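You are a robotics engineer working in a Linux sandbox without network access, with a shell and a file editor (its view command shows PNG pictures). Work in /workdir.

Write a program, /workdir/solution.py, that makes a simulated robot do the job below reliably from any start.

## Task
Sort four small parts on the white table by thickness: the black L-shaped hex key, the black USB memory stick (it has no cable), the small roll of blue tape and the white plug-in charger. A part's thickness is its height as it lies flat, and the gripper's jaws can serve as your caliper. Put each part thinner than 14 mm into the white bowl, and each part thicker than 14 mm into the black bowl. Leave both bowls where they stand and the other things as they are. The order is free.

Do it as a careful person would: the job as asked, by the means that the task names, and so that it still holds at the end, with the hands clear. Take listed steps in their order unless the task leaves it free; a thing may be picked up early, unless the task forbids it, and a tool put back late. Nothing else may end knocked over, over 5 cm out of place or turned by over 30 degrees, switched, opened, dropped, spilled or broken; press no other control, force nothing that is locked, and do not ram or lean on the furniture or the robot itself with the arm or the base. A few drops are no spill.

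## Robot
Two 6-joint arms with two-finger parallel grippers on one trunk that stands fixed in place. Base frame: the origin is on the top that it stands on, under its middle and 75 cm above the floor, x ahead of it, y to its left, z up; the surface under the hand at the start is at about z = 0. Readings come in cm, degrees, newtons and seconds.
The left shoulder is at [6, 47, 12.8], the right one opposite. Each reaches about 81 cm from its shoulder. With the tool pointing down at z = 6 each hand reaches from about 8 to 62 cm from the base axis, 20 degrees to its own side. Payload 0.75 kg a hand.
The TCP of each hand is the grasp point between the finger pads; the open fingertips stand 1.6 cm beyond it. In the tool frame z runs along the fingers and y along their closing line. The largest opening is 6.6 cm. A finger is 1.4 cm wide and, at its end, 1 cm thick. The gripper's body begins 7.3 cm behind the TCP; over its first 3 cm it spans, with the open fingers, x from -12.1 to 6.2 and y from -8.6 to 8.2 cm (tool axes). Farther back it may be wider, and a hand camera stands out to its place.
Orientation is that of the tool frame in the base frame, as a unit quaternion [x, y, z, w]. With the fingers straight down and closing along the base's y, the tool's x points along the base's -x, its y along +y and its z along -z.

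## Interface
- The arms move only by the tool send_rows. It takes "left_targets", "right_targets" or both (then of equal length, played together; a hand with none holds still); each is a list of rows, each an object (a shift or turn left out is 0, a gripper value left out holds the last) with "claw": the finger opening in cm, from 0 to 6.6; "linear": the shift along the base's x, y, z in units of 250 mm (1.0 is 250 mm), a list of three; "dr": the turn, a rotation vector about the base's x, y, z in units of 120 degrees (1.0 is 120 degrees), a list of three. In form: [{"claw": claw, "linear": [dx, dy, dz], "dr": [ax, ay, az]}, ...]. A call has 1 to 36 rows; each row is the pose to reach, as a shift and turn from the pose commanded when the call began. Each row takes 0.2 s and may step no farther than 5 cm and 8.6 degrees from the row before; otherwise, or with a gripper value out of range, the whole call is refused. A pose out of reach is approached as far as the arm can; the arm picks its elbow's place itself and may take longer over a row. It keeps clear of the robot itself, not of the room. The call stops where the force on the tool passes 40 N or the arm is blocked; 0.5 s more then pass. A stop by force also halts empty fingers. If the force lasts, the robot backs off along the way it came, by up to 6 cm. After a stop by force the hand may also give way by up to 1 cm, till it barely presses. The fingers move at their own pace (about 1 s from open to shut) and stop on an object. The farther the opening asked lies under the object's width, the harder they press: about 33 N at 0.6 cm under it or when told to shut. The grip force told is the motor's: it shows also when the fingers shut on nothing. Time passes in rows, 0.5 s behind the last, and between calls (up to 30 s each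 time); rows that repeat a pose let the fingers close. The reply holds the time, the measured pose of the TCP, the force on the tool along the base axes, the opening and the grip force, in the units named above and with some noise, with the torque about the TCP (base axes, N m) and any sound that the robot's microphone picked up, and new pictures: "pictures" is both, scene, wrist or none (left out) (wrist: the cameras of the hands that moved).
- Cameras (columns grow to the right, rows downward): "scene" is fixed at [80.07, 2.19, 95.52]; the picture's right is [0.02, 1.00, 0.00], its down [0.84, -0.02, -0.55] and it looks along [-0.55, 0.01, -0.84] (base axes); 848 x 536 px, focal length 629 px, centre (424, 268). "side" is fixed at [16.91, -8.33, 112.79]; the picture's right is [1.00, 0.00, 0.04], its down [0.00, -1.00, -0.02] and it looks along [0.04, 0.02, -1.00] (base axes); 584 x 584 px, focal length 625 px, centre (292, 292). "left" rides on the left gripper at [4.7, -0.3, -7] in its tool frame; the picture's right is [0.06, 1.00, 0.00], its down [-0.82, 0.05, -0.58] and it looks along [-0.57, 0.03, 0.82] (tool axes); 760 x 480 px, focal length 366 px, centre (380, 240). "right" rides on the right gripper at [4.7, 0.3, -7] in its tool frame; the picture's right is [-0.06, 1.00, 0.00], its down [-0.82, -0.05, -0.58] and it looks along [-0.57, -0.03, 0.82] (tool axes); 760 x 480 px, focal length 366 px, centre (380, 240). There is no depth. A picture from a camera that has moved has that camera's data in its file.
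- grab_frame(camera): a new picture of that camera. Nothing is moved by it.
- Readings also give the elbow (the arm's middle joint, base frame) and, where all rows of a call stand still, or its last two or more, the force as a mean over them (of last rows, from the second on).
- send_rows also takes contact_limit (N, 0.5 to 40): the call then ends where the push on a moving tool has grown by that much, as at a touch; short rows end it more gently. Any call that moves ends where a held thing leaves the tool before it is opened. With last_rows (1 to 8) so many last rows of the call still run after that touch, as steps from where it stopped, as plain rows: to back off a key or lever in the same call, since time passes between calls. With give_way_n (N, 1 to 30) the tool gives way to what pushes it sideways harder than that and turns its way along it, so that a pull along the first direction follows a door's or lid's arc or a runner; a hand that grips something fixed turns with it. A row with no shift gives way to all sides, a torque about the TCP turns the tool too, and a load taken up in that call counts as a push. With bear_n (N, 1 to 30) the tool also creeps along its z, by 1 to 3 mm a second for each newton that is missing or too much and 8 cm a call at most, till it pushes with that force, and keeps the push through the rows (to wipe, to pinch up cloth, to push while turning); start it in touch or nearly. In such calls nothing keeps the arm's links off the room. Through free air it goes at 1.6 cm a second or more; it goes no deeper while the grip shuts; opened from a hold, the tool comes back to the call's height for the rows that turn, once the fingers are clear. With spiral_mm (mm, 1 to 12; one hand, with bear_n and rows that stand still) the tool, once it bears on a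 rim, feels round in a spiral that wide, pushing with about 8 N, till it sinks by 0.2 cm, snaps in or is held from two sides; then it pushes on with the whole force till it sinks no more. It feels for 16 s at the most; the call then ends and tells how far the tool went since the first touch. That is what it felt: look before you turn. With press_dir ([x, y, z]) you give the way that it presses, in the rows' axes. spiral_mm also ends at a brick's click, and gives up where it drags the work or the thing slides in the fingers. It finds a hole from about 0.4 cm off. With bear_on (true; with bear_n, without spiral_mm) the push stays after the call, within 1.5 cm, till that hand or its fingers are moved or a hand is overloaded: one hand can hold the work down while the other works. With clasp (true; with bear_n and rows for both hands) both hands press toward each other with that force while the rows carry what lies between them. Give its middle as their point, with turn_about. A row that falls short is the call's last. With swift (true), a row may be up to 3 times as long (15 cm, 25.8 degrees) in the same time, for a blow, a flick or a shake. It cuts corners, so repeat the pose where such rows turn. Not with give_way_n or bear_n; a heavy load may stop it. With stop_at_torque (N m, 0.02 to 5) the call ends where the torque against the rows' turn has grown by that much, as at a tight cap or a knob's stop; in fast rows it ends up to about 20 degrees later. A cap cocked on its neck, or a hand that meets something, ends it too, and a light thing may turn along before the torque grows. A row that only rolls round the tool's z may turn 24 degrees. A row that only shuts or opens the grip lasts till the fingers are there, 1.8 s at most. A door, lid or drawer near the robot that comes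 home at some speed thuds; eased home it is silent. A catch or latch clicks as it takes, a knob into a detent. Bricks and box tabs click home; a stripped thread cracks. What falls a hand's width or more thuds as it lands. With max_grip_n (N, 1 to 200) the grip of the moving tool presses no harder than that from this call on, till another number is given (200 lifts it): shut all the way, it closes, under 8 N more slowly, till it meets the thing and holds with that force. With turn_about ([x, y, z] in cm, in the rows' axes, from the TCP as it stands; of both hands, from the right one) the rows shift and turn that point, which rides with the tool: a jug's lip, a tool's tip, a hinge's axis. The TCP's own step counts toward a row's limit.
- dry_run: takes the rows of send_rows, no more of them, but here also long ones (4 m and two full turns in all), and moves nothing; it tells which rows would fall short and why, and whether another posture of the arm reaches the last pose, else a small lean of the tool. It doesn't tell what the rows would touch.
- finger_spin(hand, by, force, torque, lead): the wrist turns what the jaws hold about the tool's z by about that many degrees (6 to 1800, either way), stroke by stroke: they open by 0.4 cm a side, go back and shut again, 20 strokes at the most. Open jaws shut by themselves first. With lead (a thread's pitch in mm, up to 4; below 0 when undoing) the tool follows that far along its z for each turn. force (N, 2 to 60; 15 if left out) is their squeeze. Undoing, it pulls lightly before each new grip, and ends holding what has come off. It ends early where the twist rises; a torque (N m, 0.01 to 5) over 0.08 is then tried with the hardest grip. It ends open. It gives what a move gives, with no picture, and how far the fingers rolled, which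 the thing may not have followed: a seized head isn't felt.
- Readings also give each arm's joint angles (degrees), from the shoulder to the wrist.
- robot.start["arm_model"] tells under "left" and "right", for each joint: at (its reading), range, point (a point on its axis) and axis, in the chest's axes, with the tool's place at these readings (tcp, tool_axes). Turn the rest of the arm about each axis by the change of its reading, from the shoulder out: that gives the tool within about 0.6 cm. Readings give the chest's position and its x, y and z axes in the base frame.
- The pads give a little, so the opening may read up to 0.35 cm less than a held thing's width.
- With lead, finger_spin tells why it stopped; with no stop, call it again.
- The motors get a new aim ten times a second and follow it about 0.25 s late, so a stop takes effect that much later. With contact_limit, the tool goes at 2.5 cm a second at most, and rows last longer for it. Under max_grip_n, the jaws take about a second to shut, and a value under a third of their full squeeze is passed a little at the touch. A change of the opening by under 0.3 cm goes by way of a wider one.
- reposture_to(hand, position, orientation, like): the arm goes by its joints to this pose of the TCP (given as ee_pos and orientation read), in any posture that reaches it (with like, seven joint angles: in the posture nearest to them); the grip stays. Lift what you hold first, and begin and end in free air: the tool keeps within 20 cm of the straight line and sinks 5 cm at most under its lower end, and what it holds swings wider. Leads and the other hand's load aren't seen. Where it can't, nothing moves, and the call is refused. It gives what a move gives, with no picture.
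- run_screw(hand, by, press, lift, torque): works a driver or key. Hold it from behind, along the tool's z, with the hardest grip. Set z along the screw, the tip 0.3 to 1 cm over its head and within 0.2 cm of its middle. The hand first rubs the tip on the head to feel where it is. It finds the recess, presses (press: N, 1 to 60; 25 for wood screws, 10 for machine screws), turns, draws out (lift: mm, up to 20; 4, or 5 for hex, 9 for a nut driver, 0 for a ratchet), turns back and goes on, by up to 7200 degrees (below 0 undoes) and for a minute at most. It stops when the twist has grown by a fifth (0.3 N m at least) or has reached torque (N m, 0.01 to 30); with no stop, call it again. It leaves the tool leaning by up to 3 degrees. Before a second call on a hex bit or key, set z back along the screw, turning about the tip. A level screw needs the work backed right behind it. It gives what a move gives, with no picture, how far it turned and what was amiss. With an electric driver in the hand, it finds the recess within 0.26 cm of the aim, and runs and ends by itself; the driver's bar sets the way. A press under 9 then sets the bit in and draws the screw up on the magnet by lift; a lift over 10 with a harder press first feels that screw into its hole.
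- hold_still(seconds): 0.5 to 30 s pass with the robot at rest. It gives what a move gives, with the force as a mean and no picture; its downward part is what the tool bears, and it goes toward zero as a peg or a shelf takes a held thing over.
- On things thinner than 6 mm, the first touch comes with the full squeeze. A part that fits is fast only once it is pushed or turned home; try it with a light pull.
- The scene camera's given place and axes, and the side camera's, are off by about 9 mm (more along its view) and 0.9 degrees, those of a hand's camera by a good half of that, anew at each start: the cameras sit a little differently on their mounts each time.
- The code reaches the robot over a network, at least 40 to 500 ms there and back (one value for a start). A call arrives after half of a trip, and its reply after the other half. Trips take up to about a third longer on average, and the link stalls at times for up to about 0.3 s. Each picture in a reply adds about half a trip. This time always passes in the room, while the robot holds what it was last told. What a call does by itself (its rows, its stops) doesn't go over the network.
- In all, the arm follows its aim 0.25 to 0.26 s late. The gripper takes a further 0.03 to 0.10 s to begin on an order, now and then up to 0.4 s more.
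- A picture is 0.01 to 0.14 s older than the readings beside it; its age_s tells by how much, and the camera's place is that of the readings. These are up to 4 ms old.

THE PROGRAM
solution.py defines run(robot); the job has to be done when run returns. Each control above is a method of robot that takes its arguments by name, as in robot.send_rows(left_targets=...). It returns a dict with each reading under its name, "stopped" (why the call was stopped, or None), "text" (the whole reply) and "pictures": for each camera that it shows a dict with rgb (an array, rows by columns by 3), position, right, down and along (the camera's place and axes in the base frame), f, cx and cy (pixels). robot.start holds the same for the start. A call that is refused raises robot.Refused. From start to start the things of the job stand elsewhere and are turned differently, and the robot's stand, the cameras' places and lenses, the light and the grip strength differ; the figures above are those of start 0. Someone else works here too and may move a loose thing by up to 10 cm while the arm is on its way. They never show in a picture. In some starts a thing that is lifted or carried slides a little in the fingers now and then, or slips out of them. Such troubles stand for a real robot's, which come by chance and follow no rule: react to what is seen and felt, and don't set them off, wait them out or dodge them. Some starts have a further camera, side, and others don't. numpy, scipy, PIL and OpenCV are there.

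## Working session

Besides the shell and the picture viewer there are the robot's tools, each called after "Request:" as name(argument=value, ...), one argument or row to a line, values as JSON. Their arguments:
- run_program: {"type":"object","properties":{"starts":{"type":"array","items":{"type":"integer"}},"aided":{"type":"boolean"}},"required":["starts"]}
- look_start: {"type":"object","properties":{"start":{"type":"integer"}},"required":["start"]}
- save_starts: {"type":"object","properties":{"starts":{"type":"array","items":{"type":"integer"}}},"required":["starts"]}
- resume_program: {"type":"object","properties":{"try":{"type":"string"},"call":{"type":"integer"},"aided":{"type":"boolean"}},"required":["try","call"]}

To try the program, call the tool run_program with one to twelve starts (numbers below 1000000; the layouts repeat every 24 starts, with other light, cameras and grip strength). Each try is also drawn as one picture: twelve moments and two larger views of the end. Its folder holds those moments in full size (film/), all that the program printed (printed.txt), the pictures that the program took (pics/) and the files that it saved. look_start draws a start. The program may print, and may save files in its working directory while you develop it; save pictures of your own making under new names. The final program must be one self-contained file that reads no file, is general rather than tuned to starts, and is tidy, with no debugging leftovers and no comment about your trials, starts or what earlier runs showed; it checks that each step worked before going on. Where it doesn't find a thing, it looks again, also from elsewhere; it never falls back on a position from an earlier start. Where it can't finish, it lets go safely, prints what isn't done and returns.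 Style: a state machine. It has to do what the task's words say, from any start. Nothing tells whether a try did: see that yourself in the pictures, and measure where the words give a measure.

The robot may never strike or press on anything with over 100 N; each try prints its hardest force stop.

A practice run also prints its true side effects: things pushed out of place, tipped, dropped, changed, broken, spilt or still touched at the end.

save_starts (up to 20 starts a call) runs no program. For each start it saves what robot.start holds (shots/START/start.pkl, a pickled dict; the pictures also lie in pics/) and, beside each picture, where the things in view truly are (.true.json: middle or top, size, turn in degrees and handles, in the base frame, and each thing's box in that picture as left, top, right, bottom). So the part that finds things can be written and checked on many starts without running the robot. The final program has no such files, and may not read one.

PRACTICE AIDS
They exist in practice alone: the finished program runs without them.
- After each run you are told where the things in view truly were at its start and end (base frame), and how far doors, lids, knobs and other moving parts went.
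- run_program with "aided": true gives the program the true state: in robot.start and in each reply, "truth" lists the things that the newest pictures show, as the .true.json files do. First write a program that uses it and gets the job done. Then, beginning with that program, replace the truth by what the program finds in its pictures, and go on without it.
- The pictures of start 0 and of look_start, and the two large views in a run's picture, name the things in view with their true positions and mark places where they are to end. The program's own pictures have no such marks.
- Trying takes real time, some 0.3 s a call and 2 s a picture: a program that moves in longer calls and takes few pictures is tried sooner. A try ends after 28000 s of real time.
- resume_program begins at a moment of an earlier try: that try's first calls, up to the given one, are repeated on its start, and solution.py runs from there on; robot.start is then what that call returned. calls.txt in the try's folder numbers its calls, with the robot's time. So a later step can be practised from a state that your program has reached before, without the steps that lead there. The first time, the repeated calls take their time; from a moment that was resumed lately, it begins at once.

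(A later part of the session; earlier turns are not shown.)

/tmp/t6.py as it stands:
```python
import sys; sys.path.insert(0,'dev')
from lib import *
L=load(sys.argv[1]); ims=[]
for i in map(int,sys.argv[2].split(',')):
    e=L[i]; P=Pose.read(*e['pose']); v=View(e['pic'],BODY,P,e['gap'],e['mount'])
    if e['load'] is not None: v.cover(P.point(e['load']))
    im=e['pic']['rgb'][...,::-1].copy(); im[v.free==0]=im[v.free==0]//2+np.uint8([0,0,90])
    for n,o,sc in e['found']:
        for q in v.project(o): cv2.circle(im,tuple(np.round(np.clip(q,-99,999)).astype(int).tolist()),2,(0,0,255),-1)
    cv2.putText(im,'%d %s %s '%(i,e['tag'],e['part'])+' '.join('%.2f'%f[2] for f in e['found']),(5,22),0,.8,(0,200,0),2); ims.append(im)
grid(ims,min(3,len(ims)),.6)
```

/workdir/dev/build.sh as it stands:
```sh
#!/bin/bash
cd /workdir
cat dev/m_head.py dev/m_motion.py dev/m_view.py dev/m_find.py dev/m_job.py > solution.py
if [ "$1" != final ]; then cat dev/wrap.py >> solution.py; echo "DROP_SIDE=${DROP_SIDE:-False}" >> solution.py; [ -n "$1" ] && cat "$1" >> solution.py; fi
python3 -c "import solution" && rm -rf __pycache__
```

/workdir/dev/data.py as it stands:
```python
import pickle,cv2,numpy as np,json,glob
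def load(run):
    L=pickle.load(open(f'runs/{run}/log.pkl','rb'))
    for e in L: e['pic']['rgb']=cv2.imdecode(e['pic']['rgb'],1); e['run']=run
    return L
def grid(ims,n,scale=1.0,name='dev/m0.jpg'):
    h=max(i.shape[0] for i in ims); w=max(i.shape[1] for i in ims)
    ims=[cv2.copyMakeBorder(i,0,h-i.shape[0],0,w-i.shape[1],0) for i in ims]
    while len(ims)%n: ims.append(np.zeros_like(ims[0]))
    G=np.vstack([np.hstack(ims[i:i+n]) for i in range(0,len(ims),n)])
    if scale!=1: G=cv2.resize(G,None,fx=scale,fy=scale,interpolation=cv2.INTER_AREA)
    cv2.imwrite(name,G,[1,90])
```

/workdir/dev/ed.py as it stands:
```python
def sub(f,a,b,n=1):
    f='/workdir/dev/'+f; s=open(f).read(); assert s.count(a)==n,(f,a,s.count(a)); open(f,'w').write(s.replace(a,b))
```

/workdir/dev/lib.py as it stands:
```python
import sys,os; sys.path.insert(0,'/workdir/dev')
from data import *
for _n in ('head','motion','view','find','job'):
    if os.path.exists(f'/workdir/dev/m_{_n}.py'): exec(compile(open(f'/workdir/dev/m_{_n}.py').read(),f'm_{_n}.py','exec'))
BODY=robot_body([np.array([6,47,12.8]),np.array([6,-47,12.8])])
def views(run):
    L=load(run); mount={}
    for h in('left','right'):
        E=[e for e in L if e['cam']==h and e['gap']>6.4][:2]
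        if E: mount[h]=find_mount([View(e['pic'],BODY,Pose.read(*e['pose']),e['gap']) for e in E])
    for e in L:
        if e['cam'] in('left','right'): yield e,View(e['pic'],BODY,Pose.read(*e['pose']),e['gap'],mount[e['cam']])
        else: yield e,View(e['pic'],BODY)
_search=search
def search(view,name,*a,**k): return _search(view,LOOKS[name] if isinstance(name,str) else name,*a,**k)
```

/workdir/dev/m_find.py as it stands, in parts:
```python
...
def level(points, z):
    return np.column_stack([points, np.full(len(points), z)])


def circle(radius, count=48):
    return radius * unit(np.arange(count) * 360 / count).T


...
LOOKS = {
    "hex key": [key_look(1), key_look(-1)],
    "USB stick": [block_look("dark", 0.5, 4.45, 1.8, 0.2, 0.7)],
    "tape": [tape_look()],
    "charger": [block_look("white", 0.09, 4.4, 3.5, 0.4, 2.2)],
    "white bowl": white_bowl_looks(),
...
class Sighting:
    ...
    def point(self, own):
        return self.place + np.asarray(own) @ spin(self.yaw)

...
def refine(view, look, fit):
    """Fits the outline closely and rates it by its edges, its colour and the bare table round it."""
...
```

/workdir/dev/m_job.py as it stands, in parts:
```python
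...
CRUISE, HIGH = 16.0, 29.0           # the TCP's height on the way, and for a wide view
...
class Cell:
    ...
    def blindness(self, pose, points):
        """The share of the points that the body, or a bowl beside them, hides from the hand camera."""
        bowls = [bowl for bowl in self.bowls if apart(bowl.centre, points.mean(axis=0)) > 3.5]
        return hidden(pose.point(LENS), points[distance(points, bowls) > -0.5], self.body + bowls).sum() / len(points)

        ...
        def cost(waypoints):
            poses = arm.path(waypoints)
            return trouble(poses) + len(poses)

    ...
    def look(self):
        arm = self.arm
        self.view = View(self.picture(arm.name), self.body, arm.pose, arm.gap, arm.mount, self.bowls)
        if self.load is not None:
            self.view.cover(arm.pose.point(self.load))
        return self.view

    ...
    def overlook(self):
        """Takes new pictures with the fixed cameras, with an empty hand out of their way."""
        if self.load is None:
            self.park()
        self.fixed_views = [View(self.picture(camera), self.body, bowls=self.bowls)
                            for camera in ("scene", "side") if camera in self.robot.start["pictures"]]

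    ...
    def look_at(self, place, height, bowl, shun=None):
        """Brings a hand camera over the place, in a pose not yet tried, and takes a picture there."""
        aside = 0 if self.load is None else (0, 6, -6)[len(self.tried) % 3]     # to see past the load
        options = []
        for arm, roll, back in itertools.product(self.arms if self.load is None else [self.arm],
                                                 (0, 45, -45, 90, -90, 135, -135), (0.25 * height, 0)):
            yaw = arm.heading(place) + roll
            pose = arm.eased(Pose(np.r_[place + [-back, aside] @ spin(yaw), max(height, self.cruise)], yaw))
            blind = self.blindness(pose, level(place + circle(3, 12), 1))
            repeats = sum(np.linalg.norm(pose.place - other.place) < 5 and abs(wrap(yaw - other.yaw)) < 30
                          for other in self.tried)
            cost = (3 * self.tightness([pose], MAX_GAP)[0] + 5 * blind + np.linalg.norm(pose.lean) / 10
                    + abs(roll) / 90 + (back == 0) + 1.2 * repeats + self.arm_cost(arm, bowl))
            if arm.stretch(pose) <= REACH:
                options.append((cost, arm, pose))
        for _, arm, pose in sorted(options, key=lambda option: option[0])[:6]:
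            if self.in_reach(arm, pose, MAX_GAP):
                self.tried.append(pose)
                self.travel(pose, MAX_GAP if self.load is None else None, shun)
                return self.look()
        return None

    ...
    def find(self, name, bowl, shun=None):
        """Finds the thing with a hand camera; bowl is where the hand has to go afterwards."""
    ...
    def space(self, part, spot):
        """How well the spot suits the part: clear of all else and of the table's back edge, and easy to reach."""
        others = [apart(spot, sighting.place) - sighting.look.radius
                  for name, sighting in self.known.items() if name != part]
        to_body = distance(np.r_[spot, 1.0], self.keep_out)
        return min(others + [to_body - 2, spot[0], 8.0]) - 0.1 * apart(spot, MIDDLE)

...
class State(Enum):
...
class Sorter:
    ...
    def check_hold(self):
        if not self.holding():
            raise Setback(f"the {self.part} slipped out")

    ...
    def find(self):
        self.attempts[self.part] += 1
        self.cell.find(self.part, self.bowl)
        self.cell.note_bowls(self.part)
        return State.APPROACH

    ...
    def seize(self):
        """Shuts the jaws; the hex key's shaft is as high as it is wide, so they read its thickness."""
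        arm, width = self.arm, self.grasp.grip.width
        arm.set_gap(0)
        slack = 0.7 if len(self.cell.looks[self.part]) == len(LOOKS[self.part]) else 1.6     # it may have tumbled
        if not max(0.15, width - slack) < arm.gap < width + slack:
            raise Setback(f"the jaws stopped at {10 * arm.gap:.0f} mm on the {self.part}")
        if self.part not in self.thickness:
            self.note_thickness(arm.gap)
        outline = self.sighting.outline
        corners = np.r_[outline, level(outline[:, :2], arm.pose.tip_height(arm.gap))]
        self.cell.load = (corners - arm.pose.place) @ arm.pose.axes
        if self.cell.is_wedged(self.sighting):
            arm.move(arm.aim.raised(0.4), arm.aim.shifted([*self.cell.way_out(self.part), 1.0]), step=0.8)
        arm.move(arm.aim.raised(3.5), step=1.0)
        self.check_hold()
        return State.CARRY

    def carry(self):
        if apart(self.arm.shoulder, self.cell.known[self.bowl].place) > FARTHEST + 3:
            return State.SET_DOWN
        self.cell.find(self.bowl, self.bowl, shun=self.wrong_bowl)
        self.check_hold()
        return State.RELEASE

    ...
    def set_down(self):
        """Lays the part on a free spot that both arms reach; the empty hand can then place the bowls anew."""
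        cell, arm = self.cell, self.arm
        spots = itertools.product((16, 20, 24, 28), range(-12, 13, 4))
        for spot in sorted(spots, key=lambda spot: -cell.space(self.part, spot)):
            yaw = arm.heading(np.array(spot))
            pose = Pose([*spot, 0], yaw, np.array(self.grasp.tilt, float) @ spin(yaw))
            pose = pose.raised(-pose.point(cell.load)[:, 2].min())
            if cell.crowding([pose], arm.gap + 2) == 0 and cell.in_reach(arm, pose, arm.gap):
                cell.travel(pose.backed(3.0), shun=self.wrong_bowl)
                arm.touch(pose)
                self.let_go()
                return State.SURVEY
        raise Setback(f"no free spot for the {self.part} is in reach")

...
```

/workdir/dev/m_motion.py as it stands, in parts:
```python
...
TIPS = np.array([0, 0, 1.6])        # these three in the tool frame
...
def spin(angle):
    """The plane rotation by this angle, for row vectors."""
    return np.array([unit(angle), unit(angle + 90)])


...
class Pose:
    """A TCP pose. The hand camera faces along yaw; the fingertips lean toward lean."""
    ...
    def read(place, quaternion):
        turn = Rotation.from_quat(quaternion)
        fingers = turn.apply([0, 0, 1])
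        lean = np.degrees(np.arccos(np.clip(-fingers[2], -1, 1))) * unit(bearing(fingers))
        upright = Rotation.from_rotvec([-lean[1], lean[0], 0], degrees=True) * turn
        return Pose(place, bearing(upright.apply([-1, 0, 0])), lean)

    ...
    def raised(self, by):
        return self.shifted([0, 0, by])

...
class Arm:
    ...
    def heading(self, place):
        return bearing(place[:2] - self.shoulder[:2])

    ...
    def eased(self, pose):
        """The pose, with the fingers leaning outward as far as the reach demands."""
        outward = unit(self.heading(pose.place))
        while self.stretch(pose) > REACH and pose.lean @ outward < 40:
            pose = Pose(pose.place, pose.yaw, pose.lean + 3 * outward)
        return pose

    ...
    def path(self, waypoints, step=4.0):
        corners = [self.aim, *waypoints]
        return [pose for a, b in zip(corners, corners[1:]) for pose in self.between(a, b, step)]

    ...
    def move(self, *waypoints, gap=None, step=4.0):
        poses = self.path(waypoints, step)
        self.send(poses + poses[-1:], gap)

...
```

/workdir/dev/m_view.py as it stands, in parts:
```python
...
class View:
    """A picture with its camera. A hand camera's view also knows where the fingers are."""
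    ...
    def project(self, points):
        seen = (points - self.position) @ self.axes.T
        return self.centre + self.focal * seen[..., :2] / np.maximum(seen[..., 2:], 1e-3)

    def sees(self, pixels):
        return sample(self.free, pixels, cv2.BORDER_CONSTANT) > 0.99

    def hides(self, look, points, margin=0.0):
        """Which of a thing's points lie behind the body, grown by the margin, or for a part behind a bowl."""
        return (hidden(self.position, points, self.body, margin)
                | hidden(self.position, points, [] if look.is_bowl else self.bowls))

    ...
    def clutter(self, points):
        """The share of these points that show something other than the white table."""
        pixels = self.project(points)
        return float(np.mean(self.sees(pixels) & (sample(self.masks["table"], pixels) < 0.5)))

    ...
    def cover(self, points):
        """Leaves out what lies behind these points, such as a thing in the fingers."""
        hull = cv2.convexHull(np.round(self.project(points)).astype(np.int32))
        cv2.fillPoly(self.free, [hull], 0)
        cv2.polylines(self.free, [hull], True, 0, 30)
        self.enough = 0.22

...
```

```bash
cd /workdir; cat runs/034_start144/printed.txt; grep -v '^      #' runs/034_start144/trace.txt | sed -n 1,200p | grep -n -A22 'CARRY tape' | head -90
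```

```text
harness put charger at [ 5.8 -1.2] d 1.0 angle 40
charger: 23 mm thick, for the black bowl
harness put tape at [ 2.1 -5.3] d 0.8 angle 68
tape: 19 mm thick, for the black bowl
approach: the tape is no longer in sight
carry: the black bowl was not found
harness put USB stick at [  8.8 -34.7] d 2.6 angle 48
USB stick: 9 mm thick, for the white bowl
harness skips hex key
hex key: 4 mm thick, for the white bowl
all four parts are sorted
cpu 106 pics 93
73:CARRY tape #265 t418
74-SET_DOWN tape #265 t418
75-SURVEY tape #283 t445
76-    p34 wrist white bowl: [L0 0.97 s0.82 e[-0.1, 0.9]] [L1 0.96 s0.92 e[-0.1, 0.9]]
77-    p35 wrist black bowl: [L0 1.00 s0.60 e[-0.4, 0.9]] [L0 0.50 s0.58 e[-2.0, -0.7]]
78-CHOOSE tape #292 t458
79-FIND tape #292 t458
80-    p36 wrist tape: [L0 1.00 s1.00 e[-0.7, 0.9]] [L1 0.30 s1.00 e[-0.5, 0.8]]
81-APPROACH tape #295 t462
82-    p37 track blue: [1.00 s1.00 d[0.0, -0.1]]
83-    p38 track blue: [0.00 s0.70 d[-0.6, -0.4]]
84-    p38 wrist tape: 
85-  SETBACK the tape is no longer in sight
86-RECOVER tape #300 t468
87-CHOOSE tape #302 t472
88-FIND tape #302 t472
89-    p39 wrist tape: [L0 1.00 s0.53 e[-1.0, 1.1]] [L1 0.42 s0.53 e[-2.2, 1.8]]
90-    p40 wrist tape: [L0 1.00 s1.00 e[-0.9, 0.8]] [L1 0.17 s1.00 e[-0.4, -0.1]]
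91-    p40 wrist white bowl: 
92-APPROACH tape #308 t477
93-    p41 track blue: [1.00 s1.00 d[0.2, 0.0]]
94-    p42 track blue: [1.00 s0.75 d[0.0, -0.1]]
95-    grasp right pt[2.4, 0.0] roll14 tilt(0, 0) gap3.6 cost0.1
--
98:CARRY tape #332 t508
99-    p43 wrist black bowl: 
100-    p44 wrist black bowl: [L0 1.00 s0.27 e[-0.3, 0.6]]
101-    p45 wrist black bowl: 
102-    p47 fixed black bowl: [L0 0.96 s1.00 e[-0.4, 0.1]] [L0 0.68 s0.85 e[-32.2, -38.9]]
103-    p47 fixed black bowl: [L0 0.84 s1.00 e[-0.1, 0.2]] [L0 0.76 s1.00 e[-0.6, -1.5]]
104-    p48 wrist black bowl: [L0 0.57 s0.12 e[-0.4, 1.0]]
105-    p49 wrist black bowl: 
106-    p50 wrist black bowl: 
107-  SETBACK the black bowl was not found
108-RECOVER tape #355 t542
109:CARRY tape #357 t545
110-    p51 wrist black bowl: [L0 0.66 s0.15 e[0.0, 0.9]]
111-    p52 wrist black bowl: 
112-    p53 wrist black bowl: [L0 0.95 s0.21 e[-0.5, 1.0]] [L0 0.85 s0.19 e[-1.6, 1.4]]
113-    p54 wrist black bowl: [L0 0.66 s0.15 e[0.0, 0.5]]
114-    p56 fixed black bowl: [L0 0.98 s1.00 e[-0.4, 0.1]] [L0 0.69 s1.00 e[1.8, -0.6]]
115-    p56 fixed black bowl: [L0 0.82 s1.00 e[-0.1, 0.2]] [L0 0.80 s1.00 e[0.2, -1.1]]
116-    p57 wrist black bowl: [L0 1.00 s0.23 e[-0.8, 0.9]]
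117-RELEASE tape #375 t570
118-CONFIRM tape #381 t579
119-    p58 wrist black bowl: [L0 1.00 s0.62 e[-0.2, 0.9]] [L0 0.64 s0.52 e[-1.4, 0.7]]
120-    p58 inbowl blue 28.1
121-CHOOSE tape #384 t581
122-FIND USB stick #384 t581
123-    p59 wrist USB stick: [L0 1.00 s1.00 e[-1.0, 0.9]] [L0 0.77 s1.00 e[-0.6, 0.3]]
124-    p60 track dark: [1.00 s1.00 d[-0.1, -0.3]]
125-    p61 track dark: [0.99 s1.00 d[-0.0, -0.0]]
126-    p62 wrist USB stick: [L0 0.99 s1.00 e[-1.2, 0.9]] [L0 0.54 s1.00 e[-0.7, -2.0]]
127-    p62 wrist white bowl: [L0 0.83 s0.29 e[-0.8, 0.4]] [L0 0.77 s0.33 e[-2.1, -0.1]]
128-APPROACH USB stick #417 t629
129-    p63 track dark: [0.99 s1.00 d[0.2, -0.2]]
130-    p64 track dark: [0.96 s0.86 d[0.0, -0.0]]
131-    grasp right pt[1.2, 0.0] roll-11 tilt(-24, 0) gap2.3 cost2.1
```

```bash
cd /workdir; OMP_NUM_THREADS=1 python3 /tmp/t6.py 034_start144 38,43,44,45,48,49,50,51,57
```

```text
(no output)
```

View /workdir/dev/m0.jpg

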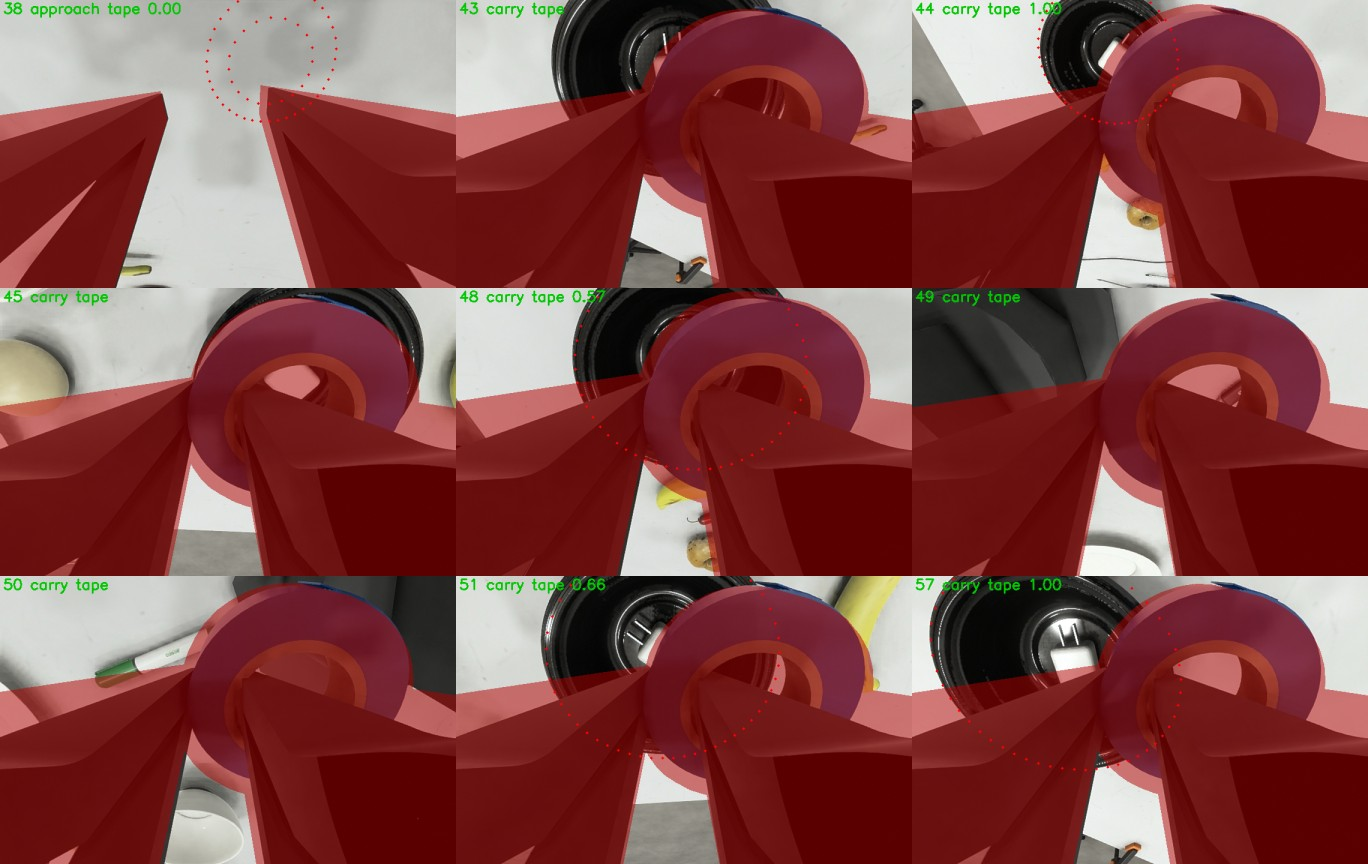

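```bash
cd /workdir/dev; cp m_job.py old_job5.py; cp m_view.py old_view5.py; cp m_find.py old_find5.py
cat > /tmp/e1.py <<'EOF'
import sys; sys.path.insert(0,'/workdir/dev')
from ed import sub
sub('m_view.py','''    def hides(self, look''','''    def would_see(self, hand, points):
        """The share of these points that would show past the fingers and their load from another pose."""
        return float(self.sees(self.project(self.hand.point((points - hand.place) @ hand.axes))).mean())

    def hides(self, look''')
sub('m_job.py','''        aside = 0 if self.load is None else (0, 6, -6)[len(self.tried) % 3]     # to see past the load
        options = []
        for arm, roll, back in itertools.product(self.arms if self.load is None else [self.arm],
                                                 (0, 45, -45, 90, -90, 135, -135), (0.25 * height, 0)):
            yaw = arm.heading(place) + roll
            pose = arm.eased(Pose(np.r_[place + [-back, aside] @ spin(yaw), max(height, self.cruise)], yaw))
            blind = self.blindness(pose, level(place + circle(3, 12), 1))
''','''        arms, asides = (self.arms, [0]) if self.load is None else ([self.arm], (0, 4, -4, 7, -7))
        options = []
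        for arm, roll, back, aside in itertools.product(arms, (0, 45, -45, 90, -90, 135, -135),
                                                        (0.25 * height, 0), asides):
            yaw = arm.heading(place) + roll
            pose = arm.eased(Pose(np.r_[place + [-back, aside] @ spin(yaw), max(height, self.cruise)], yaw))
            blind = self.blindness(pose, level(place + circle(3, 12), 1))
            if self.load is not None:       # the hand steps aside till enough of the bowl's rim shows
                blind += 3 * max(0, 0.36 - self.view.would_see(pose, level(place + circle(8), 6.8)))
''')
sub('m_job.py','''+ abs(roll) / 90 + (back == 0) + 1.2 * repeats''','''+ abs(roll) / 90 + abs(aside) / 12 + (back == 0) + 1.2 * repeats''')
sub('m_job.py','''        arm.move(arm.aim.raised(3.5), step=1.0)
        self.check_hold()
''','''        arm.move(arm.aim.raised(3.5), step=1.0)
        self.check_hold()
''')
sub('m_job.py','''            return State.SET_DOWN
        self.cell.find(self.bowl, self.bowl, shun=self.wrong_bowl)''','''            return State.SET_DOWN
        self.cell.look()                # this tells what the load leaves in view
        self.cell.find(self.bowl, self.bowl, shun=self.wrong_bowl)''')
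sub('m_job.py','''        cell, arm = self.cell, self.arm
        spots = itertools.product((16, 20, 24, 28), range(-12, 13, 4))
        for spot in sorted(spots, key=lambda spot: -cell.space(self.part, spot)):
            yaw = arm.heading(np.array(spot))
''','''        def cost(spot):
            ground = level(spot + np.r_[circle(2, 8), circle(4.5, 12), circle(7, 16)], 0)
            return 12 * min(view.clutter(ground) for view in cell.fixed_views) - cell.space(self.part, spot)

        cell, arm = self.cell, self.arm
        cell.overlook()
        for spot in sorted(np.array(list(itertools.product((16, 20, 24, 28), range(-12, 13, 4)))), key=cost):
            yaw = arm.heading(spot)
''')
EOF
python3 /tmp/e1.py; cat lib.py; ls /tmp/loaded.pkl; cat ev_loaded.py
```

```text
import sys,os; sys.path.insert(0,'/workdir/dev')
from data import *
for _n in ('head','motion','view','find','job'):
    if os.path.exists(f'/workdir/dev/m_{_n}.py'): exec(compile(open(f'/workdir/dev/m_{_n}.py').read(),f'm_{_n}.py','exec'))
BODY=robot_body([np.array([6,47,12.8]),np.array([6,-47,12.8])])
def views(run):
    L=load(run); mount={}
    for h in('left','right'):
        E=[e for e in L if e['cam']==h and e['gap']>6.4][:2]
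        if E: mount[h]=find_mount([View(e['pic'],BODY,Pose.read(*e['pose']),e['gap']) for e in E])
    for e in L:
        if e['cam'] in('left','right'): yield e,View(e['pic'],BODY,Pose.read(*e['pose']),e['gap'],mount[e['cam']])
        else: yield e,View(e['pic'],BODY)
_search=search
def search(view,name,*a,**k): return _search(view,LOOKS[name] if isinstance(name,str) else name,*a,**k)
/tmp/loaded.pkl
from lib import *
NM={'white bowl':'cereal bowl','black bowl':'takeout bowl'}
S=pickle.load(open('/tmp/loaded.pkl','rb')); n=0; bad=0
for e in S:
    name='black bowl' if e['part'] in('tape','charger') else 'white bowl'
    P=Pose.read(*e['pose']); b=np.array(e['truth'][NM[name]]['centre'][:2]); rel=(b-P.place[:2])@spin(-P.yaw)
    if P.place[2]>20 or np.linalg.norm(rel-[4,0])>7: continue
    pic=dict(e['pic'],rgb=cv2.imdecode(e['pic']['rgb'],1))
    v=View(pic,BODY,P,e['gap'],e['mount']); v.cover(P.point(e['load']))
    f=search(v,name,P.place[:2]+4*unit(P.yaw),(16,16)); n+=1
    if not f or not f[0].plain or apart(f[0].place,b)>3:
        bad+=1
        t=[refine(v,l,np.r_[b,0,1]) for l in LOOKS[name]]
        print(e['run'],e['i'],e['part'],'rel',rel.round(1),'found',['%.2f s%.2f e%.1f'%(x.score,x.seen,apart(x.place,b)) for x in f[:2]],'at truth',['%.2f s%.2f e%.1f c%.2f'%(x.score,x.seen,apart(x.place,b),colour_fit(v,x.look,np.r_[x.place,0,1])) for x in t])
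print(bad,'of',n)
```

```bash
cd /workdir/dev; cat > /tmp/t7.py <<'EOF'
import sys; sys.path.insert(0,'/workdir/dev')
from lib import *
S=pickle.load(open('/tmp/loaded.pkl','rb'))
from collections import defaultdict
R=defaultdict(list)
for e in S[::3]:
    P=Pose.read(*e['pose'])
    pic=dict(e['pic'],rgb=cv2.imdecode(e['pic']['rgb'],1))
    v=View(pic,BODY,P,e['gap'],e['mount']); v.cover(P.point(e['load']))
    cr=max(CRUISE, 10 + np.linalg.norm(e['load'] - TIPS, axis=1).max())
    side=np.sign(e['load'][:,1].mean()) if e['part']=='tape' else 1
    row=[[v.would_see(Pose([-back,side*aside,cr],0),level(circle(8),6.8)) for aside in (-7,-4,0,4,7)] for back in (6,4,2,0)]
    R[e['part']].append(row)
for k,r in R.items():
    print(k,len(r)); print(np.round(np.median(r,axis=0),2)); print('min',np.round(np.min(r,axis=0),2)[1])
EOF
OMP_NUM_THREADS=1 python3 /tmp/t7.py
```

```text
charger 20
[[0.35 0.35 0.42 0.35 0.36]
 [0.41 0.43 0.46 0.39 0.35]
 [0.27 0.31 0.33 0.27 0.25]
 [0.26 0.27 0.29 0.27 0.23]]
min [0.23 0.21 0.29 0.25 0.27]
hex key 21
[[0.35 0.35 0.35 0.31 0.33]
 [0.31 0.33 0.4  0.38 0.33]
 [0.23 0.27 0.33 0.31 0.25]
 [0.21 0.27 0.29 0.31 0.23]]
min [0.15 0.17 0.23 0.17 0.21]
USB stick 24
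[[0.42 0.46 0.52 0.46 0.4 ]
 [0.35 0.48 0.55 0.52 0.42]
 [0.27 0.31 0.35 0.33 0.27]
 [0.2  0.31 0.29 0.29 0.23]]
min [0.23 0.27 0.44 0.4  0.29]
tape 19
[[0.27 0.25 0.31 0.35 0.38]
 [0.33 0.4  0.38 0.4  0.42]
 [0.29 0.27 0.25 0.25 0.27]
 [0.25 0.27 0.21 0.21 0.25]]
min [0.19 0.21 0.19 0.25 0.31]
```

```bash
cd /workdir; dev/build.sh dev/x_set.py; tail -8 solution.py
```

```text
DROP_SIDE=False

# set-down harness: the first carry of each part fails as if the bowl could not be seen
_carry=Sorter.carry
def _carry2(self):
    n=self.__dict__.setdefault('sets',Counter()); n[self.part]+=1
    return State.SET_DOWN if n[self.part]==1 else _carry(self)
Sorter.carry=_carry2
```

Request:
run_program(
  starts=[144,147,145,146],
  aided=true,
)

```text
start 144: the program ran to its end; ended at 623 s after 451 calls; force stops 0; side effects: none; picture: runs/035_start144/film.png
truly, at the start (base frame, cm): usb stick middle [12.7, -24.9, 0.5], turned -52.0 degrees; cereal bowl middle [32.3, -24.8, 3.4], turned -9.0 degrees; usb charger middle [22.4, -5.9, 1.2], turned -150.0 degrees; takeout bowl middle [46.2, -4.1, 3.5], turned 100.0 degrees; insulating tape middle [5.9, -12.7, 1.0], turned -40.0 degrees; hex key middle [17.6, -36.8, 0.3], turned -45.0 degrees; potato middle [29.9, 45.9, 2.6], turned 70.0 degrees; wide usb plug middle [24.6, 58.8, 0.3], turned -140.0 degrees; raisin bagel middle [41.0, 34.3, 1.9]; onion middle [46.7, -30.0, 3.9], turned 10.0 degrees; marker pen middle [25.7, -48.0, 0.9], turned 0.0 degrees; chilli middle [40.9, 22.8, 0.9], turned 0.0 degrees; cross screwdriver middle [31.0, 76.0, 1.5], turned 8.0 degrees; paper cup middle [60.7, -28.0, 5.6], turned 0.0 degrees; long usb cable middle [53.8, 67.0, 0.2]
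truly, at the end (base frame, cm): usb stick middle [32.0, -24.6, 1.3], turned -129.0 degrees; cereal bowl middle [32.3, -24.8, 3.4], turned -9.0 degrees; usb charger middle [45.8, -4.6, 1.6], turned -127.0 degrees; takeout bowl middle [46.2, -4.1, 3.5], turned 100.0 degrees; insulating tape middle [46.3, -3.2, 3.8], turned -58.0 degrees; hex key middle [31.6, -24.0, 3.1], turned 44.0 degrees; potato middle [29.9, 45.9, 2.6], turned 70.0 degrees; marker pen middle [25.7, -48.0, 0.9], turned 0.0 degrees; wide usb plug middle [24.6, 58.8, 0.3], turned -140.0 degrees; raisin bagel middle [41.0, 34.3, 1.9]; onion middle [46.7, -30.0, 3.9], turned 10.0 degrees; dinner plate middle [53.7, -50.0, 1.3], turned 0.0 degrees; chilli middle [40.9, 22.8, 0.9], turned 0.0 degrees; cross screwdriver middle [31.0, 76.0, 1.5], turned 8.0 degrees; long usb cable middle [53.8, 67.0, 0.2]; paper cup middle [60.7, -28.0, 5.6], turned 0.0 degrees
charger: 23 mm thick, for the black bowl
tape: 19 mm thick, for the black bowl
USB stick: 8 mm thick, for the white bowl
hex key: 4 mm thick, for the white bowl
all four parts are sorted
cpu 41 pics 76

start 147: the program ran to its end; ended at 634 s after 460 calls; force stops 0; side effects: none; picture: runs/035_start147/film.png
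truly, at the start (base frame, cm): usb stick middle [12.4, -19.0, 0.5], turned 71.0 degrees; cereal bowl middle [34.2, -29.0, 3.4], turned 59.0 degrees; usb charger middle [13.3, 5.2, 1.2], turned 19.0 degrees; takeout bowl middle [43.0, 7.8, 3.5], turned 14.0 degrees; insulating tape middle [24.2, 0.1, 1.0], turned -118.0 degrees; hex key middle [13.6, -27.7, 0.3], turned -150.0 degrees; potato middle [29.9, 55.9, 2.6], turned 70.0 degrees; marker pen middle [32.0, -41.6, 0.9], turned 0.0 degrees; raisin bagel middle [41.0, 44.3, 1.9]; chilli middle [40.9, 32.8, 0.9], turned 0.0 degrees; wide usb plug middle [24.6, 68.8, 0.3], turned -140.0 degrees; onion middle [53.0, -23.6, 3.9], turned 10.0 degrees; banana middle [44.5, 24.2, 1.6]; dinner plate middle [60.0, -43.6, 1.3], turned 0.0 degrees
truly, at the end (base frame, cm): usb stick middle [34.6, -28.9, 1.3], turned 31.0 degrees; cereal bowl middle [34.2, -29.0, 3.4], turned 59.0 degrees; usb charger middle [43.0, 8.9, 1.6], turned 130.0 degrees; takeout bowl middle [43.0, 7.8, 3.5], turned 14.0 degrees; insulating tape middle [43.0, 7.9, 3.8], turned -93.0 degrees; hex key middle [35.4, -30.0, 2.8], turned -138.0 degrees; potato middle [29.9, 55.9, 2.6], turned 70.0 degrees; marker pen middle [32.0, -41.6, 0.9], turned 0.0 degrees; raisin bagel middle [41.0, 44.3, 1.9]; chilli middle [40.9, 32.8, 0.9], turned 0.0 degrees; wide usb plug middle [24.6, 68.8, 0.3], turned -140.0 degrees; banana middle [44.5, 24.2, 1.6]; dinner plate middle [60.0, -43.6, 1.3], turned 0.0 degrees; onion middle [53.0, -23.6, 3.9], turned 10.0 degrees
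approach: the charger is no longer in sight
charger: 24 mm thick, for the black bowl
tape: 19 mm thick, for the black bowl
USB stick: 9 mm thick, for the white bowl
hex key: 5 mm thick, for the white bowl
all four parts are sorted
cpu 39 pics 75

start 145: the program ran to its end; ended at 507 s after 395 calls; force stops 0; side effects: none; picture: runs/035_start145/film.png
truly, at the start (base frame, cm): usb stick middle [27.0, -16.5, 0.5], turned 18.0 degrees; cereal bowl middle [43.2, -17.1, 3.4], turned -176.0 degrees; usb charger middle [27.0, 15.6, 1.2], turned -70.0 degrees; takeout bowl middle [42.4, 7.6, 3.5], turned 83.0 degrees; insulating tape middle [18.9, 2.3, 1.0], turned 136.0 degrees; hex key middle [23.3, -27.9, 0.3], turned 55.0 degrees; banana middle [44.5, 24.2, 1.6]; marker pen middle [36.0, -38.0, 0.9], turned 0.0 degrees; chilli middle [40.9, 32.8, 0.9], turned 0.0 degrees; onion middle [57.0, -20.0, 3.9], turned 10.0 degrees; raisin bagel middle [41.0, 44.3, 1.9]
truly, at the end (base frame, cm): usb stick middle [43.2, -16.6, 1.3], turned 40.0 degrees; cereal bowl middle [43.2, -17.1, 3.4], turned -176.0 degrees; usb charger middle [43.0, 6.8, 1.6], turned -48.0 degrees; takeout bowl middle [42.4, 7.6, 3.5], turned 83.0 degrees; insulating tape middle [41.7, 7.7, 3.8], turned -155.0 degrees; hex key middle [43.7, -18.9, 3.4], turned 40.0 degrees; potato middle [29.9, 55.9, 2.6], turned 70.0 degrees; raisin bagel middle [41.0, 44.3, 1.9]; marker pen middle [36.0, -38.0, 0.9], turned 0.0 degrees; chilli middle [40.9, 32.8, 0.9], turned 0.0 degrees; wide usb plug middle [24.6, 68.8, 0.3], turned -140.0 degrees; banana middle [44.5, 24.2, 1.6]; dinner plate middle [64.0, -40.0, 1.3], turned 0.0 degrees
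charger: 23 mm thick, for the black bowl
set_down: a move ended early: out of reach
tape: 19 mm thick, for the black bowl
USB stick: 9 mm thick, for the white bowl
hex key: 5 mm thick, for the white bowl
all four parts are sorted
cpu 35 pics 64

start 146: the program ran to its end; ended at 830 s after 518 calls; force stops 0; side effects: none; picture: runs/035_start146/film.png
truly, at the start (base frame, cm): usb stick middle [11.8, -1.9, 0.5], turned 73.0 degrees; cereal bowl middle [24.9, -14.2, 3.4], turned 73.0 degrees; usb charger middle [13.5, 18.6, 1.2], turned -159.0 degrees; takeout bowl middle [40.2, 8.3, 3.5], turned -3.0 degrees; insulating tape middle [10.5, 7.3, 1.0], turned -120.0 degrees; hex key middle [10.5, -19.4, 0.3], turned -91.0 degrees; banana middle [44.5, 24.2, 1.6]; onion middle [49.2, -20.0, 3.9], turned 10.0 degrees; chilli middle [40.9, 32.8, 0.9], turned 0.0 degrees; paper cup middle [63.2, -18.0, 5.6], turned 0.0 degrees; marker pen middle [28.2, -38.0, 0.9], turned 0.0 degrees; raisin bagel middle [41.0, 44.3, 1.9]; dinner plate middle [56.2, -40.0, 1.3], turned 0.0 degrees
truly, at the end (base frame, cm): usb stick middle [24.4, -13.7, 1.3], turned 61.0 degrees; cereal bowl middle [24.9, -14.2, 3.4], turned 73.0 degrees; usb charger middle [39.9, 8.9, 1.6], turned 132.0 degrees; takeout bowl middle [40.2, 8.3, 3.5], turned -3.0 degrees; insulating tape middle [40.7, 8.6, 3.8], turned -78.0 degrees; hex key middle [23.6, -13.7, 2.9], turned -107.0 degrees; potato middle [29.9, 55.9, 2.6], turned 70.0 degrees; marker pen middle [28.2, -38.0, 0.9], turned 0.0 degrees; raisin bagel middle [41.0, 44.3, 1.9]; chilli middle [40.9, 32.8, 0.9], turned 0.0 degrees; wide usb plug middle [24.6, 68.8, 0.3], turned -140.0 degrees; banana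 middle [44.5, 24.2, 1.6]; dinner plate middle [56.2, -40.0, 1.3], turned 0.0 degrees; onion middle [49.2, -20.0, 3.9], turned 10.0 degrees
approach: the charger is no longer in sight
charger: 24 mm thick, for the black bowl
tape: 19 mm thick, for the black bowl
USB stick: 9 mm thick, for the white bowl
hex key: 5 mm thick, for the white bowl
seize: the hex key slipped out
recover: a move ended early: stopped in row 1 (right hand): the held thing left the tool; the commanded pose is now the measured one
the hex key does not show in the white bowl
carry: a move ended early: stopped in row 1 (right hand): the held thing left the tool; the commanded pose is now the measured one
the hex key does not show in the white bowl
all four parts are sorted
cpu 42 pics 84
```

```bash
cd /workdir; for s in 144 145 146 147; do echo == $s; grep -v '^      #' runs/035_start$s/trace.txt | awk '/^CARRY/{f=1} /^(RELEASE|SET_DOWN|RECOVER)/{f=0} f' | grep -v '^CARRY.*' ; done; grep -n -B8 -A12 'SETBACK a move ended early: out of reach' runs/035_start145/trace.txt
```

```text
== 144
    p20 wrist black bowl: [L0 1.00 s0.25 e[-0.0, 0.6]]
    p36 wrist black bowl: 
    p37 wrist black bowl: [L0 1.00 s0.29 e[-0.8, 0.7]]
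    p38 wrist black bowl: 
    p40 fixed black bowl: [L0 0.97 s1.00 e[-0.4, 0.1]] [L0 0.71 s1.00 e[1.7, -0.3]]
    p40 fixed black bowl: [L0 0.92 s1.00 e[-0.2, 0.2]] [L0 0.70 s1.00 e[-39.6, -36.8]]
    p41 wrist black bowl: [L0 0.98 s0.31 e[-0.3, 1.0]] [L0 0.98 s0.31 e[-0.3, 1.0]]
    p57 wrist white bowl: [L1 0.97 s0.48 e[-0.1, 0.8]] [L0 0.73 s0.48 e[0.1, 0.9]]
    p57 wrist white bowl: [L0 1.00 s0.46 e[-0.2, 0.9]]
    p72 wrist white bowl: [L1 1.00 s0.38 e[-0.3, 0.8]] [L1 0.89 s0.33 e[-1.4, 0.1]]
    p72 wrist white bowl: [L0 1.00 s0.33 e[-0.3, 0.9]]
== 145
    p13 wrist black bowl: [L0 1.00 s0.42 e[-0.0, 0.4]]
    p29 wrist black bowl: [L0 1.00 s0.40 e[-0.2, 0.4]]
    p45 wrist white bowl: [L1 0.87 s0.58 e[-0.9, 0.0]] [L0 0.86 s0.52 e[0.2, -0.2]]
    p45 wrist white bowl: [L0 1.00 s0.54 e[-0.3, -0.1]]
    p60 wrist white bowl: [L1 0.90 s0.42 e[-0.4, -0.2]] [L1 0.85 s0.44 e[-1.5, -0.8]]
    p60 wrist white bowl: [L0 1.00 s0.40 e[-0.3, -0.1]]
== 146
    p24 wrist black bowl: [L0 1.00 s0.38 e[0.0, -0.5]]
    p40 wrist black bowl: [L0 1.00 s0.33 e[-0.1, -0.2]]
    p56 wrist white bowl: [L1 1.00 s0.50 e[-0.5, -1.0]] [L0 0.87 s0.48 e[-0.4, -0.9]]
    p56 wrist white bowl: [L0 1.00 s0.50 e[-0.7, -1.0]]
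  SETBACK a move ended early: stopped in row 1 (right hand): the held thing left the tool; the commanded pose is now the measured one
    p80 wrist white bowl: [L1 1.00 s0.31 e[-0.7, -1.1]]
    p80 wrist white bowl: [L0 1.00 s0.28 e[-0.8, -1.3]]
== 147
    p24 wrist black bowl: [L0 1.00 s0.44 e[0.5, 0.4]]
    p40 wrist black bowl: [L0 1.00 s0.25 e[0.4, -0.0]]
    p56 wrist white bowl: [L1 0.93 s0.58 e[0.4, 0.4]] [L0 0.85 s0.55 e[0.6, 0.5]]
    p56 wrist white bowl: [L0 1.00 s0.56 e[0.4, 0.4]] [L0 0.70 s0.39 e[-1.6, -1.9]]
    p71 wrist white bowl: [L1 0.97 s0.35 e[-0.0, 0.1]] [L0 0.84 s0.30 e[0.6, 0.4]]
    p71 wrist white bowl: [L0 1.00 s0.32 e[0.1, 0.3]]
67-SEIZE charger #54 t75
68-      #55 t77 l [26.22, 17.23, 1.66] g3.50 F[2.0, -1.0, 1.0] 
69-      #56 t78 l [25.82, 17.78, 3.93] g3.50 F[-0.0, 2.0, -10.0] 
70-CARRY charger #56 t78
71-SET_DOWN charger #56 t78
72-      #60 t81 l [26.1, 17.32, 15.31] g3.50 F[-1.0, 1.0, -10.0] 
73-      #61 t85 l [15.9, -11.37, 4.67] g3.50 F[-3.0, 15.0, 0.0] 
74-      #62 t86 l [15.9, -11.38, 4.69] g3.50 F[-2.0, 14.0, 0.0] 
75:  SETBACK a move ended early: out of reach
76-RECOVER charger #62 t86
77-      #63 t87 l [15.89, -11.39, 4.69] g3.50 F[-2.0, 12.0, 0.0] 
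78-      #64 t89 l [15.91, -11.7, 13.89] g3.50 F[6.0, -32.0, 4.0] 
79-CARRY charger #64 t89
80-      #67 t93 l [39.46, 10.36, 14.7] g3.50 F[8.0, -8.0, -2.0] 
81-    p13 wrist black bowl: [L0 1.00 s0.42 e[-0.0, 0.4]]
82-RELEASE charger #68 t93
83-      #70 t95 l [41.87, 7.9, 14.66] g3.50 F[-20.0, 20.0, -9.0] 
84-      #71 t97 l [41.94, 7.85, 5.05] g3.50 F[4.0, -4.0, 5.0] 
85-      #72 t99 l [42.15, 7.98, 2.86] g3.50 F[3.0, -5.0, 5.0] 
86-      #73 t100 l [42.13, 8.01, 2.81] g5.36 F[3.0, -4.0, 3.0] 
87-      #74 t102 l [42.2, 8.06, 14.45] g5.36 F[-8.0, 8.0, -8.0] 
```

```bash
cd /workdir; OMP_NUM_THREADS=1 python3 /tmp/t6.py 035_start144 20,35,36,37,38,41
```

```text
(no output)
```

View /workdir/dev/m0.jpg

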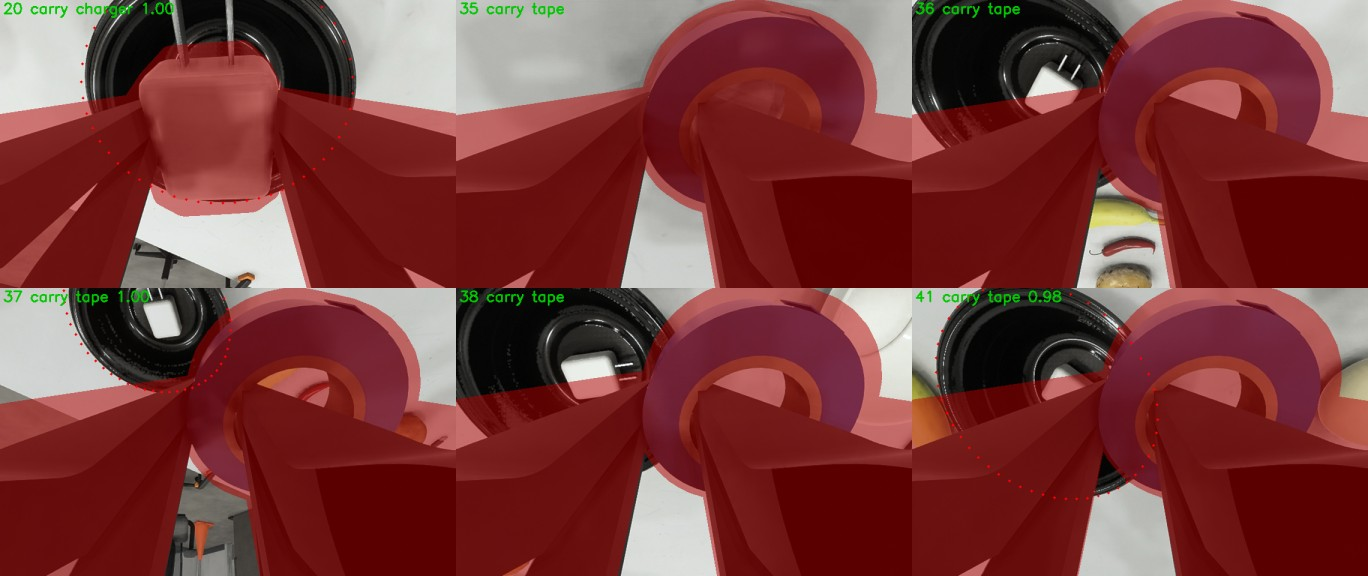

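```bash
cd /workdir/dev; cat > /tmp/t8.py <<'EOF'
import sys; sys.path.insert(0,'/workdir/dev')
from lib import *
L=load('035_start144')
for i in (20,36,37,38,41):
    e=L[i]; P=Pose.read(*e['pose']); v=View(e['pic'],BODY,P,e['gap'],e['mount']); v.cover(P.point(e['load']))
    b=np.array(e['truth']['takeout bowl']['centre'][:2])
    x=refine(v,LOOKS['black bowl'][0],np.r_[b+[-.3,.8],0,1])
    print(i,P.place.round(1),round(P.yaw),P.lean.round(0),'rel',((b-P.place[:2])@spin(-P.yaw)).round(1),'%.2f s%.2f'%(x.score,x.seen),(x.place-b).round(1),[round(v.would_see(P,level(b+[-.3,.8]+circle(r),6.8)),2) for r in (7,8,8.5,9,10)])
S=pickle.load(open('/tmp/loaded.pkl','rb'))
from collections import defaultdict
R=defaultdict(list)
pts=level(np.concatenate([circle(r) for r in (8.5,)]),6.8)
for e in S[::3]:
    P=Pose.read(*e['pose'])
    pic=dict(e['pic'],rgb=cv2.imdecode(e['pic']['rgb'],1))
    v=View(pic,BODY,P,e['gap'],e['mount']); v.cover(P.point(e['load']))
    cr=max(CRUISE, 10 + np.linalg.norm(e['load'] - TIPS, axis=1).max())
    side=np.sign(e['load'][:,1].mean()) if e['part']=='tape' else 1
    r=8.5 if e['part'] in('tape','charger') else 7.5
    row=[[[min(v.would_see(Pose([-back,side*aside,max(cr,z)-1],0),level(d+circle(r),6.8)) for d in circle(1.2,4)) for aside in (-7,-4,0,4,7)] for back in (6,4,2)] for z in (16,19,22)]
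    R[e['part']].append(row)
for k,r in R.items():
    print(k,len(r)); m=np.round(np.median(r,axis=0),2)
    for j in range(3): print('  ',m[0][j],m[1][j],m[2][j])
EOF
cd /workdir; OMP_NUM_THREADS=1 python3 /tmp/t8.py
```

```text
20 [43.1 -6.5 13.6] 48 [2. 3.] rel [ 3.9 -0.7] 1.00 s0.25 [-0.   0.6] [0.4, 0.29, 0.25, 0.21, 0.23]
36 [38.7 -7.5 15.6] 93 [-1. -0.] rel [ 3.1 -7.6] 0.47 s0.10 [0.1 0.7] [0.42, 0.17, 0.08, 0.08, 0.06]
37 [36.1 -3.6 26.7] 48 [ 8. 13.] rel [ 6.4 -7.9] 1.00 s0.29 [-0.8  0.7] [0.38, 0.31, 0.27, 0.27, 0.21]
38 [ 43.6 -11.3  15.7] 138 [-1. -1.] rel [ 2.9 -7.1] 0.28 s0.06 [-0.4  0.5] [0.38, 0.15, 0.08, 0.06, 0.06]
41 [ 49.8 -10.9  15.4] -178 [8. 6.] rel [ 3.4 -7. ] 0.93 s0.33 [-0.5  1.1] [0.42, 0.4, 0.31, 0.25, 0.29]
charger 20
   [0.38 0.42 0.53 0.4  0.38] [0.33 0.33 0.39 0.33 0.34] [0.33 0.33 0.42 0.35 0.35]
   [0.28 0.33 0.29 0.31 0.19] [0.31 0.33 0.33 0.31 0.29] [0.33 0.35 0.38 0.33 0.3 ]
   [0.15 0.27 0.27 0.25 0.12] [0.27 0.27 0.31 0.27 0.25] [0.29 0.31 0.35 0.29 0.29]
hex key 21
   [0.31 0.27 0.27 0.27 0.31] [0.33 0.27 0.27 0.25 0.31] [0.35 0.29 0.31 0.25 0.31]
   [0.25 0.29 0.33 0.27 0.29] [0.27 0.29 0.33 0.27 0.29] [0.29 0.33 0.35 0.29 0.31]
   [0.21 0.23 0.29 0.29 0.21] [0.23 0.23 0.29 0.31 0.23] [0.25 0.27 0.31 0.33 0.27]
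USB stick 24
   [0.4  0.39 0.35 0.35 0.38] [0.35 0.35 0.47 0.35 0.33] [0.35 0.31 0.43 0.31 0.33]
   [0.3  0.4  0.48 0.42 0.35] [0.33 0.4  0.42 0.4  0.38] [0.35 0.4  0.47 0.43 0.4 ]
   [0.17 0.29 0.32 0.31 0.27] [0.29 0.31 0.36 0.34 0.3 ] [0.33 0.34 0.42 0.36 0.34]
tape 19
   [0.23 0.19 0.27 0.33 0.38] [0.23 0.17 0.27 0.33 0.35] [0.23 0.21 0.29 0.33 0.38]
   [0.17 0.31 0.25 0.27 0.27] [0.29 0.29 0.23 0.27 0.29] [0.29 0.29 0.27 0.27 0.33]
   [0.12 0.25 0.21 0.21 0.12] [0.27 0.25 0.21 0.21 0.25] [0.25 0.27 0.23 0.25 0.27]
```

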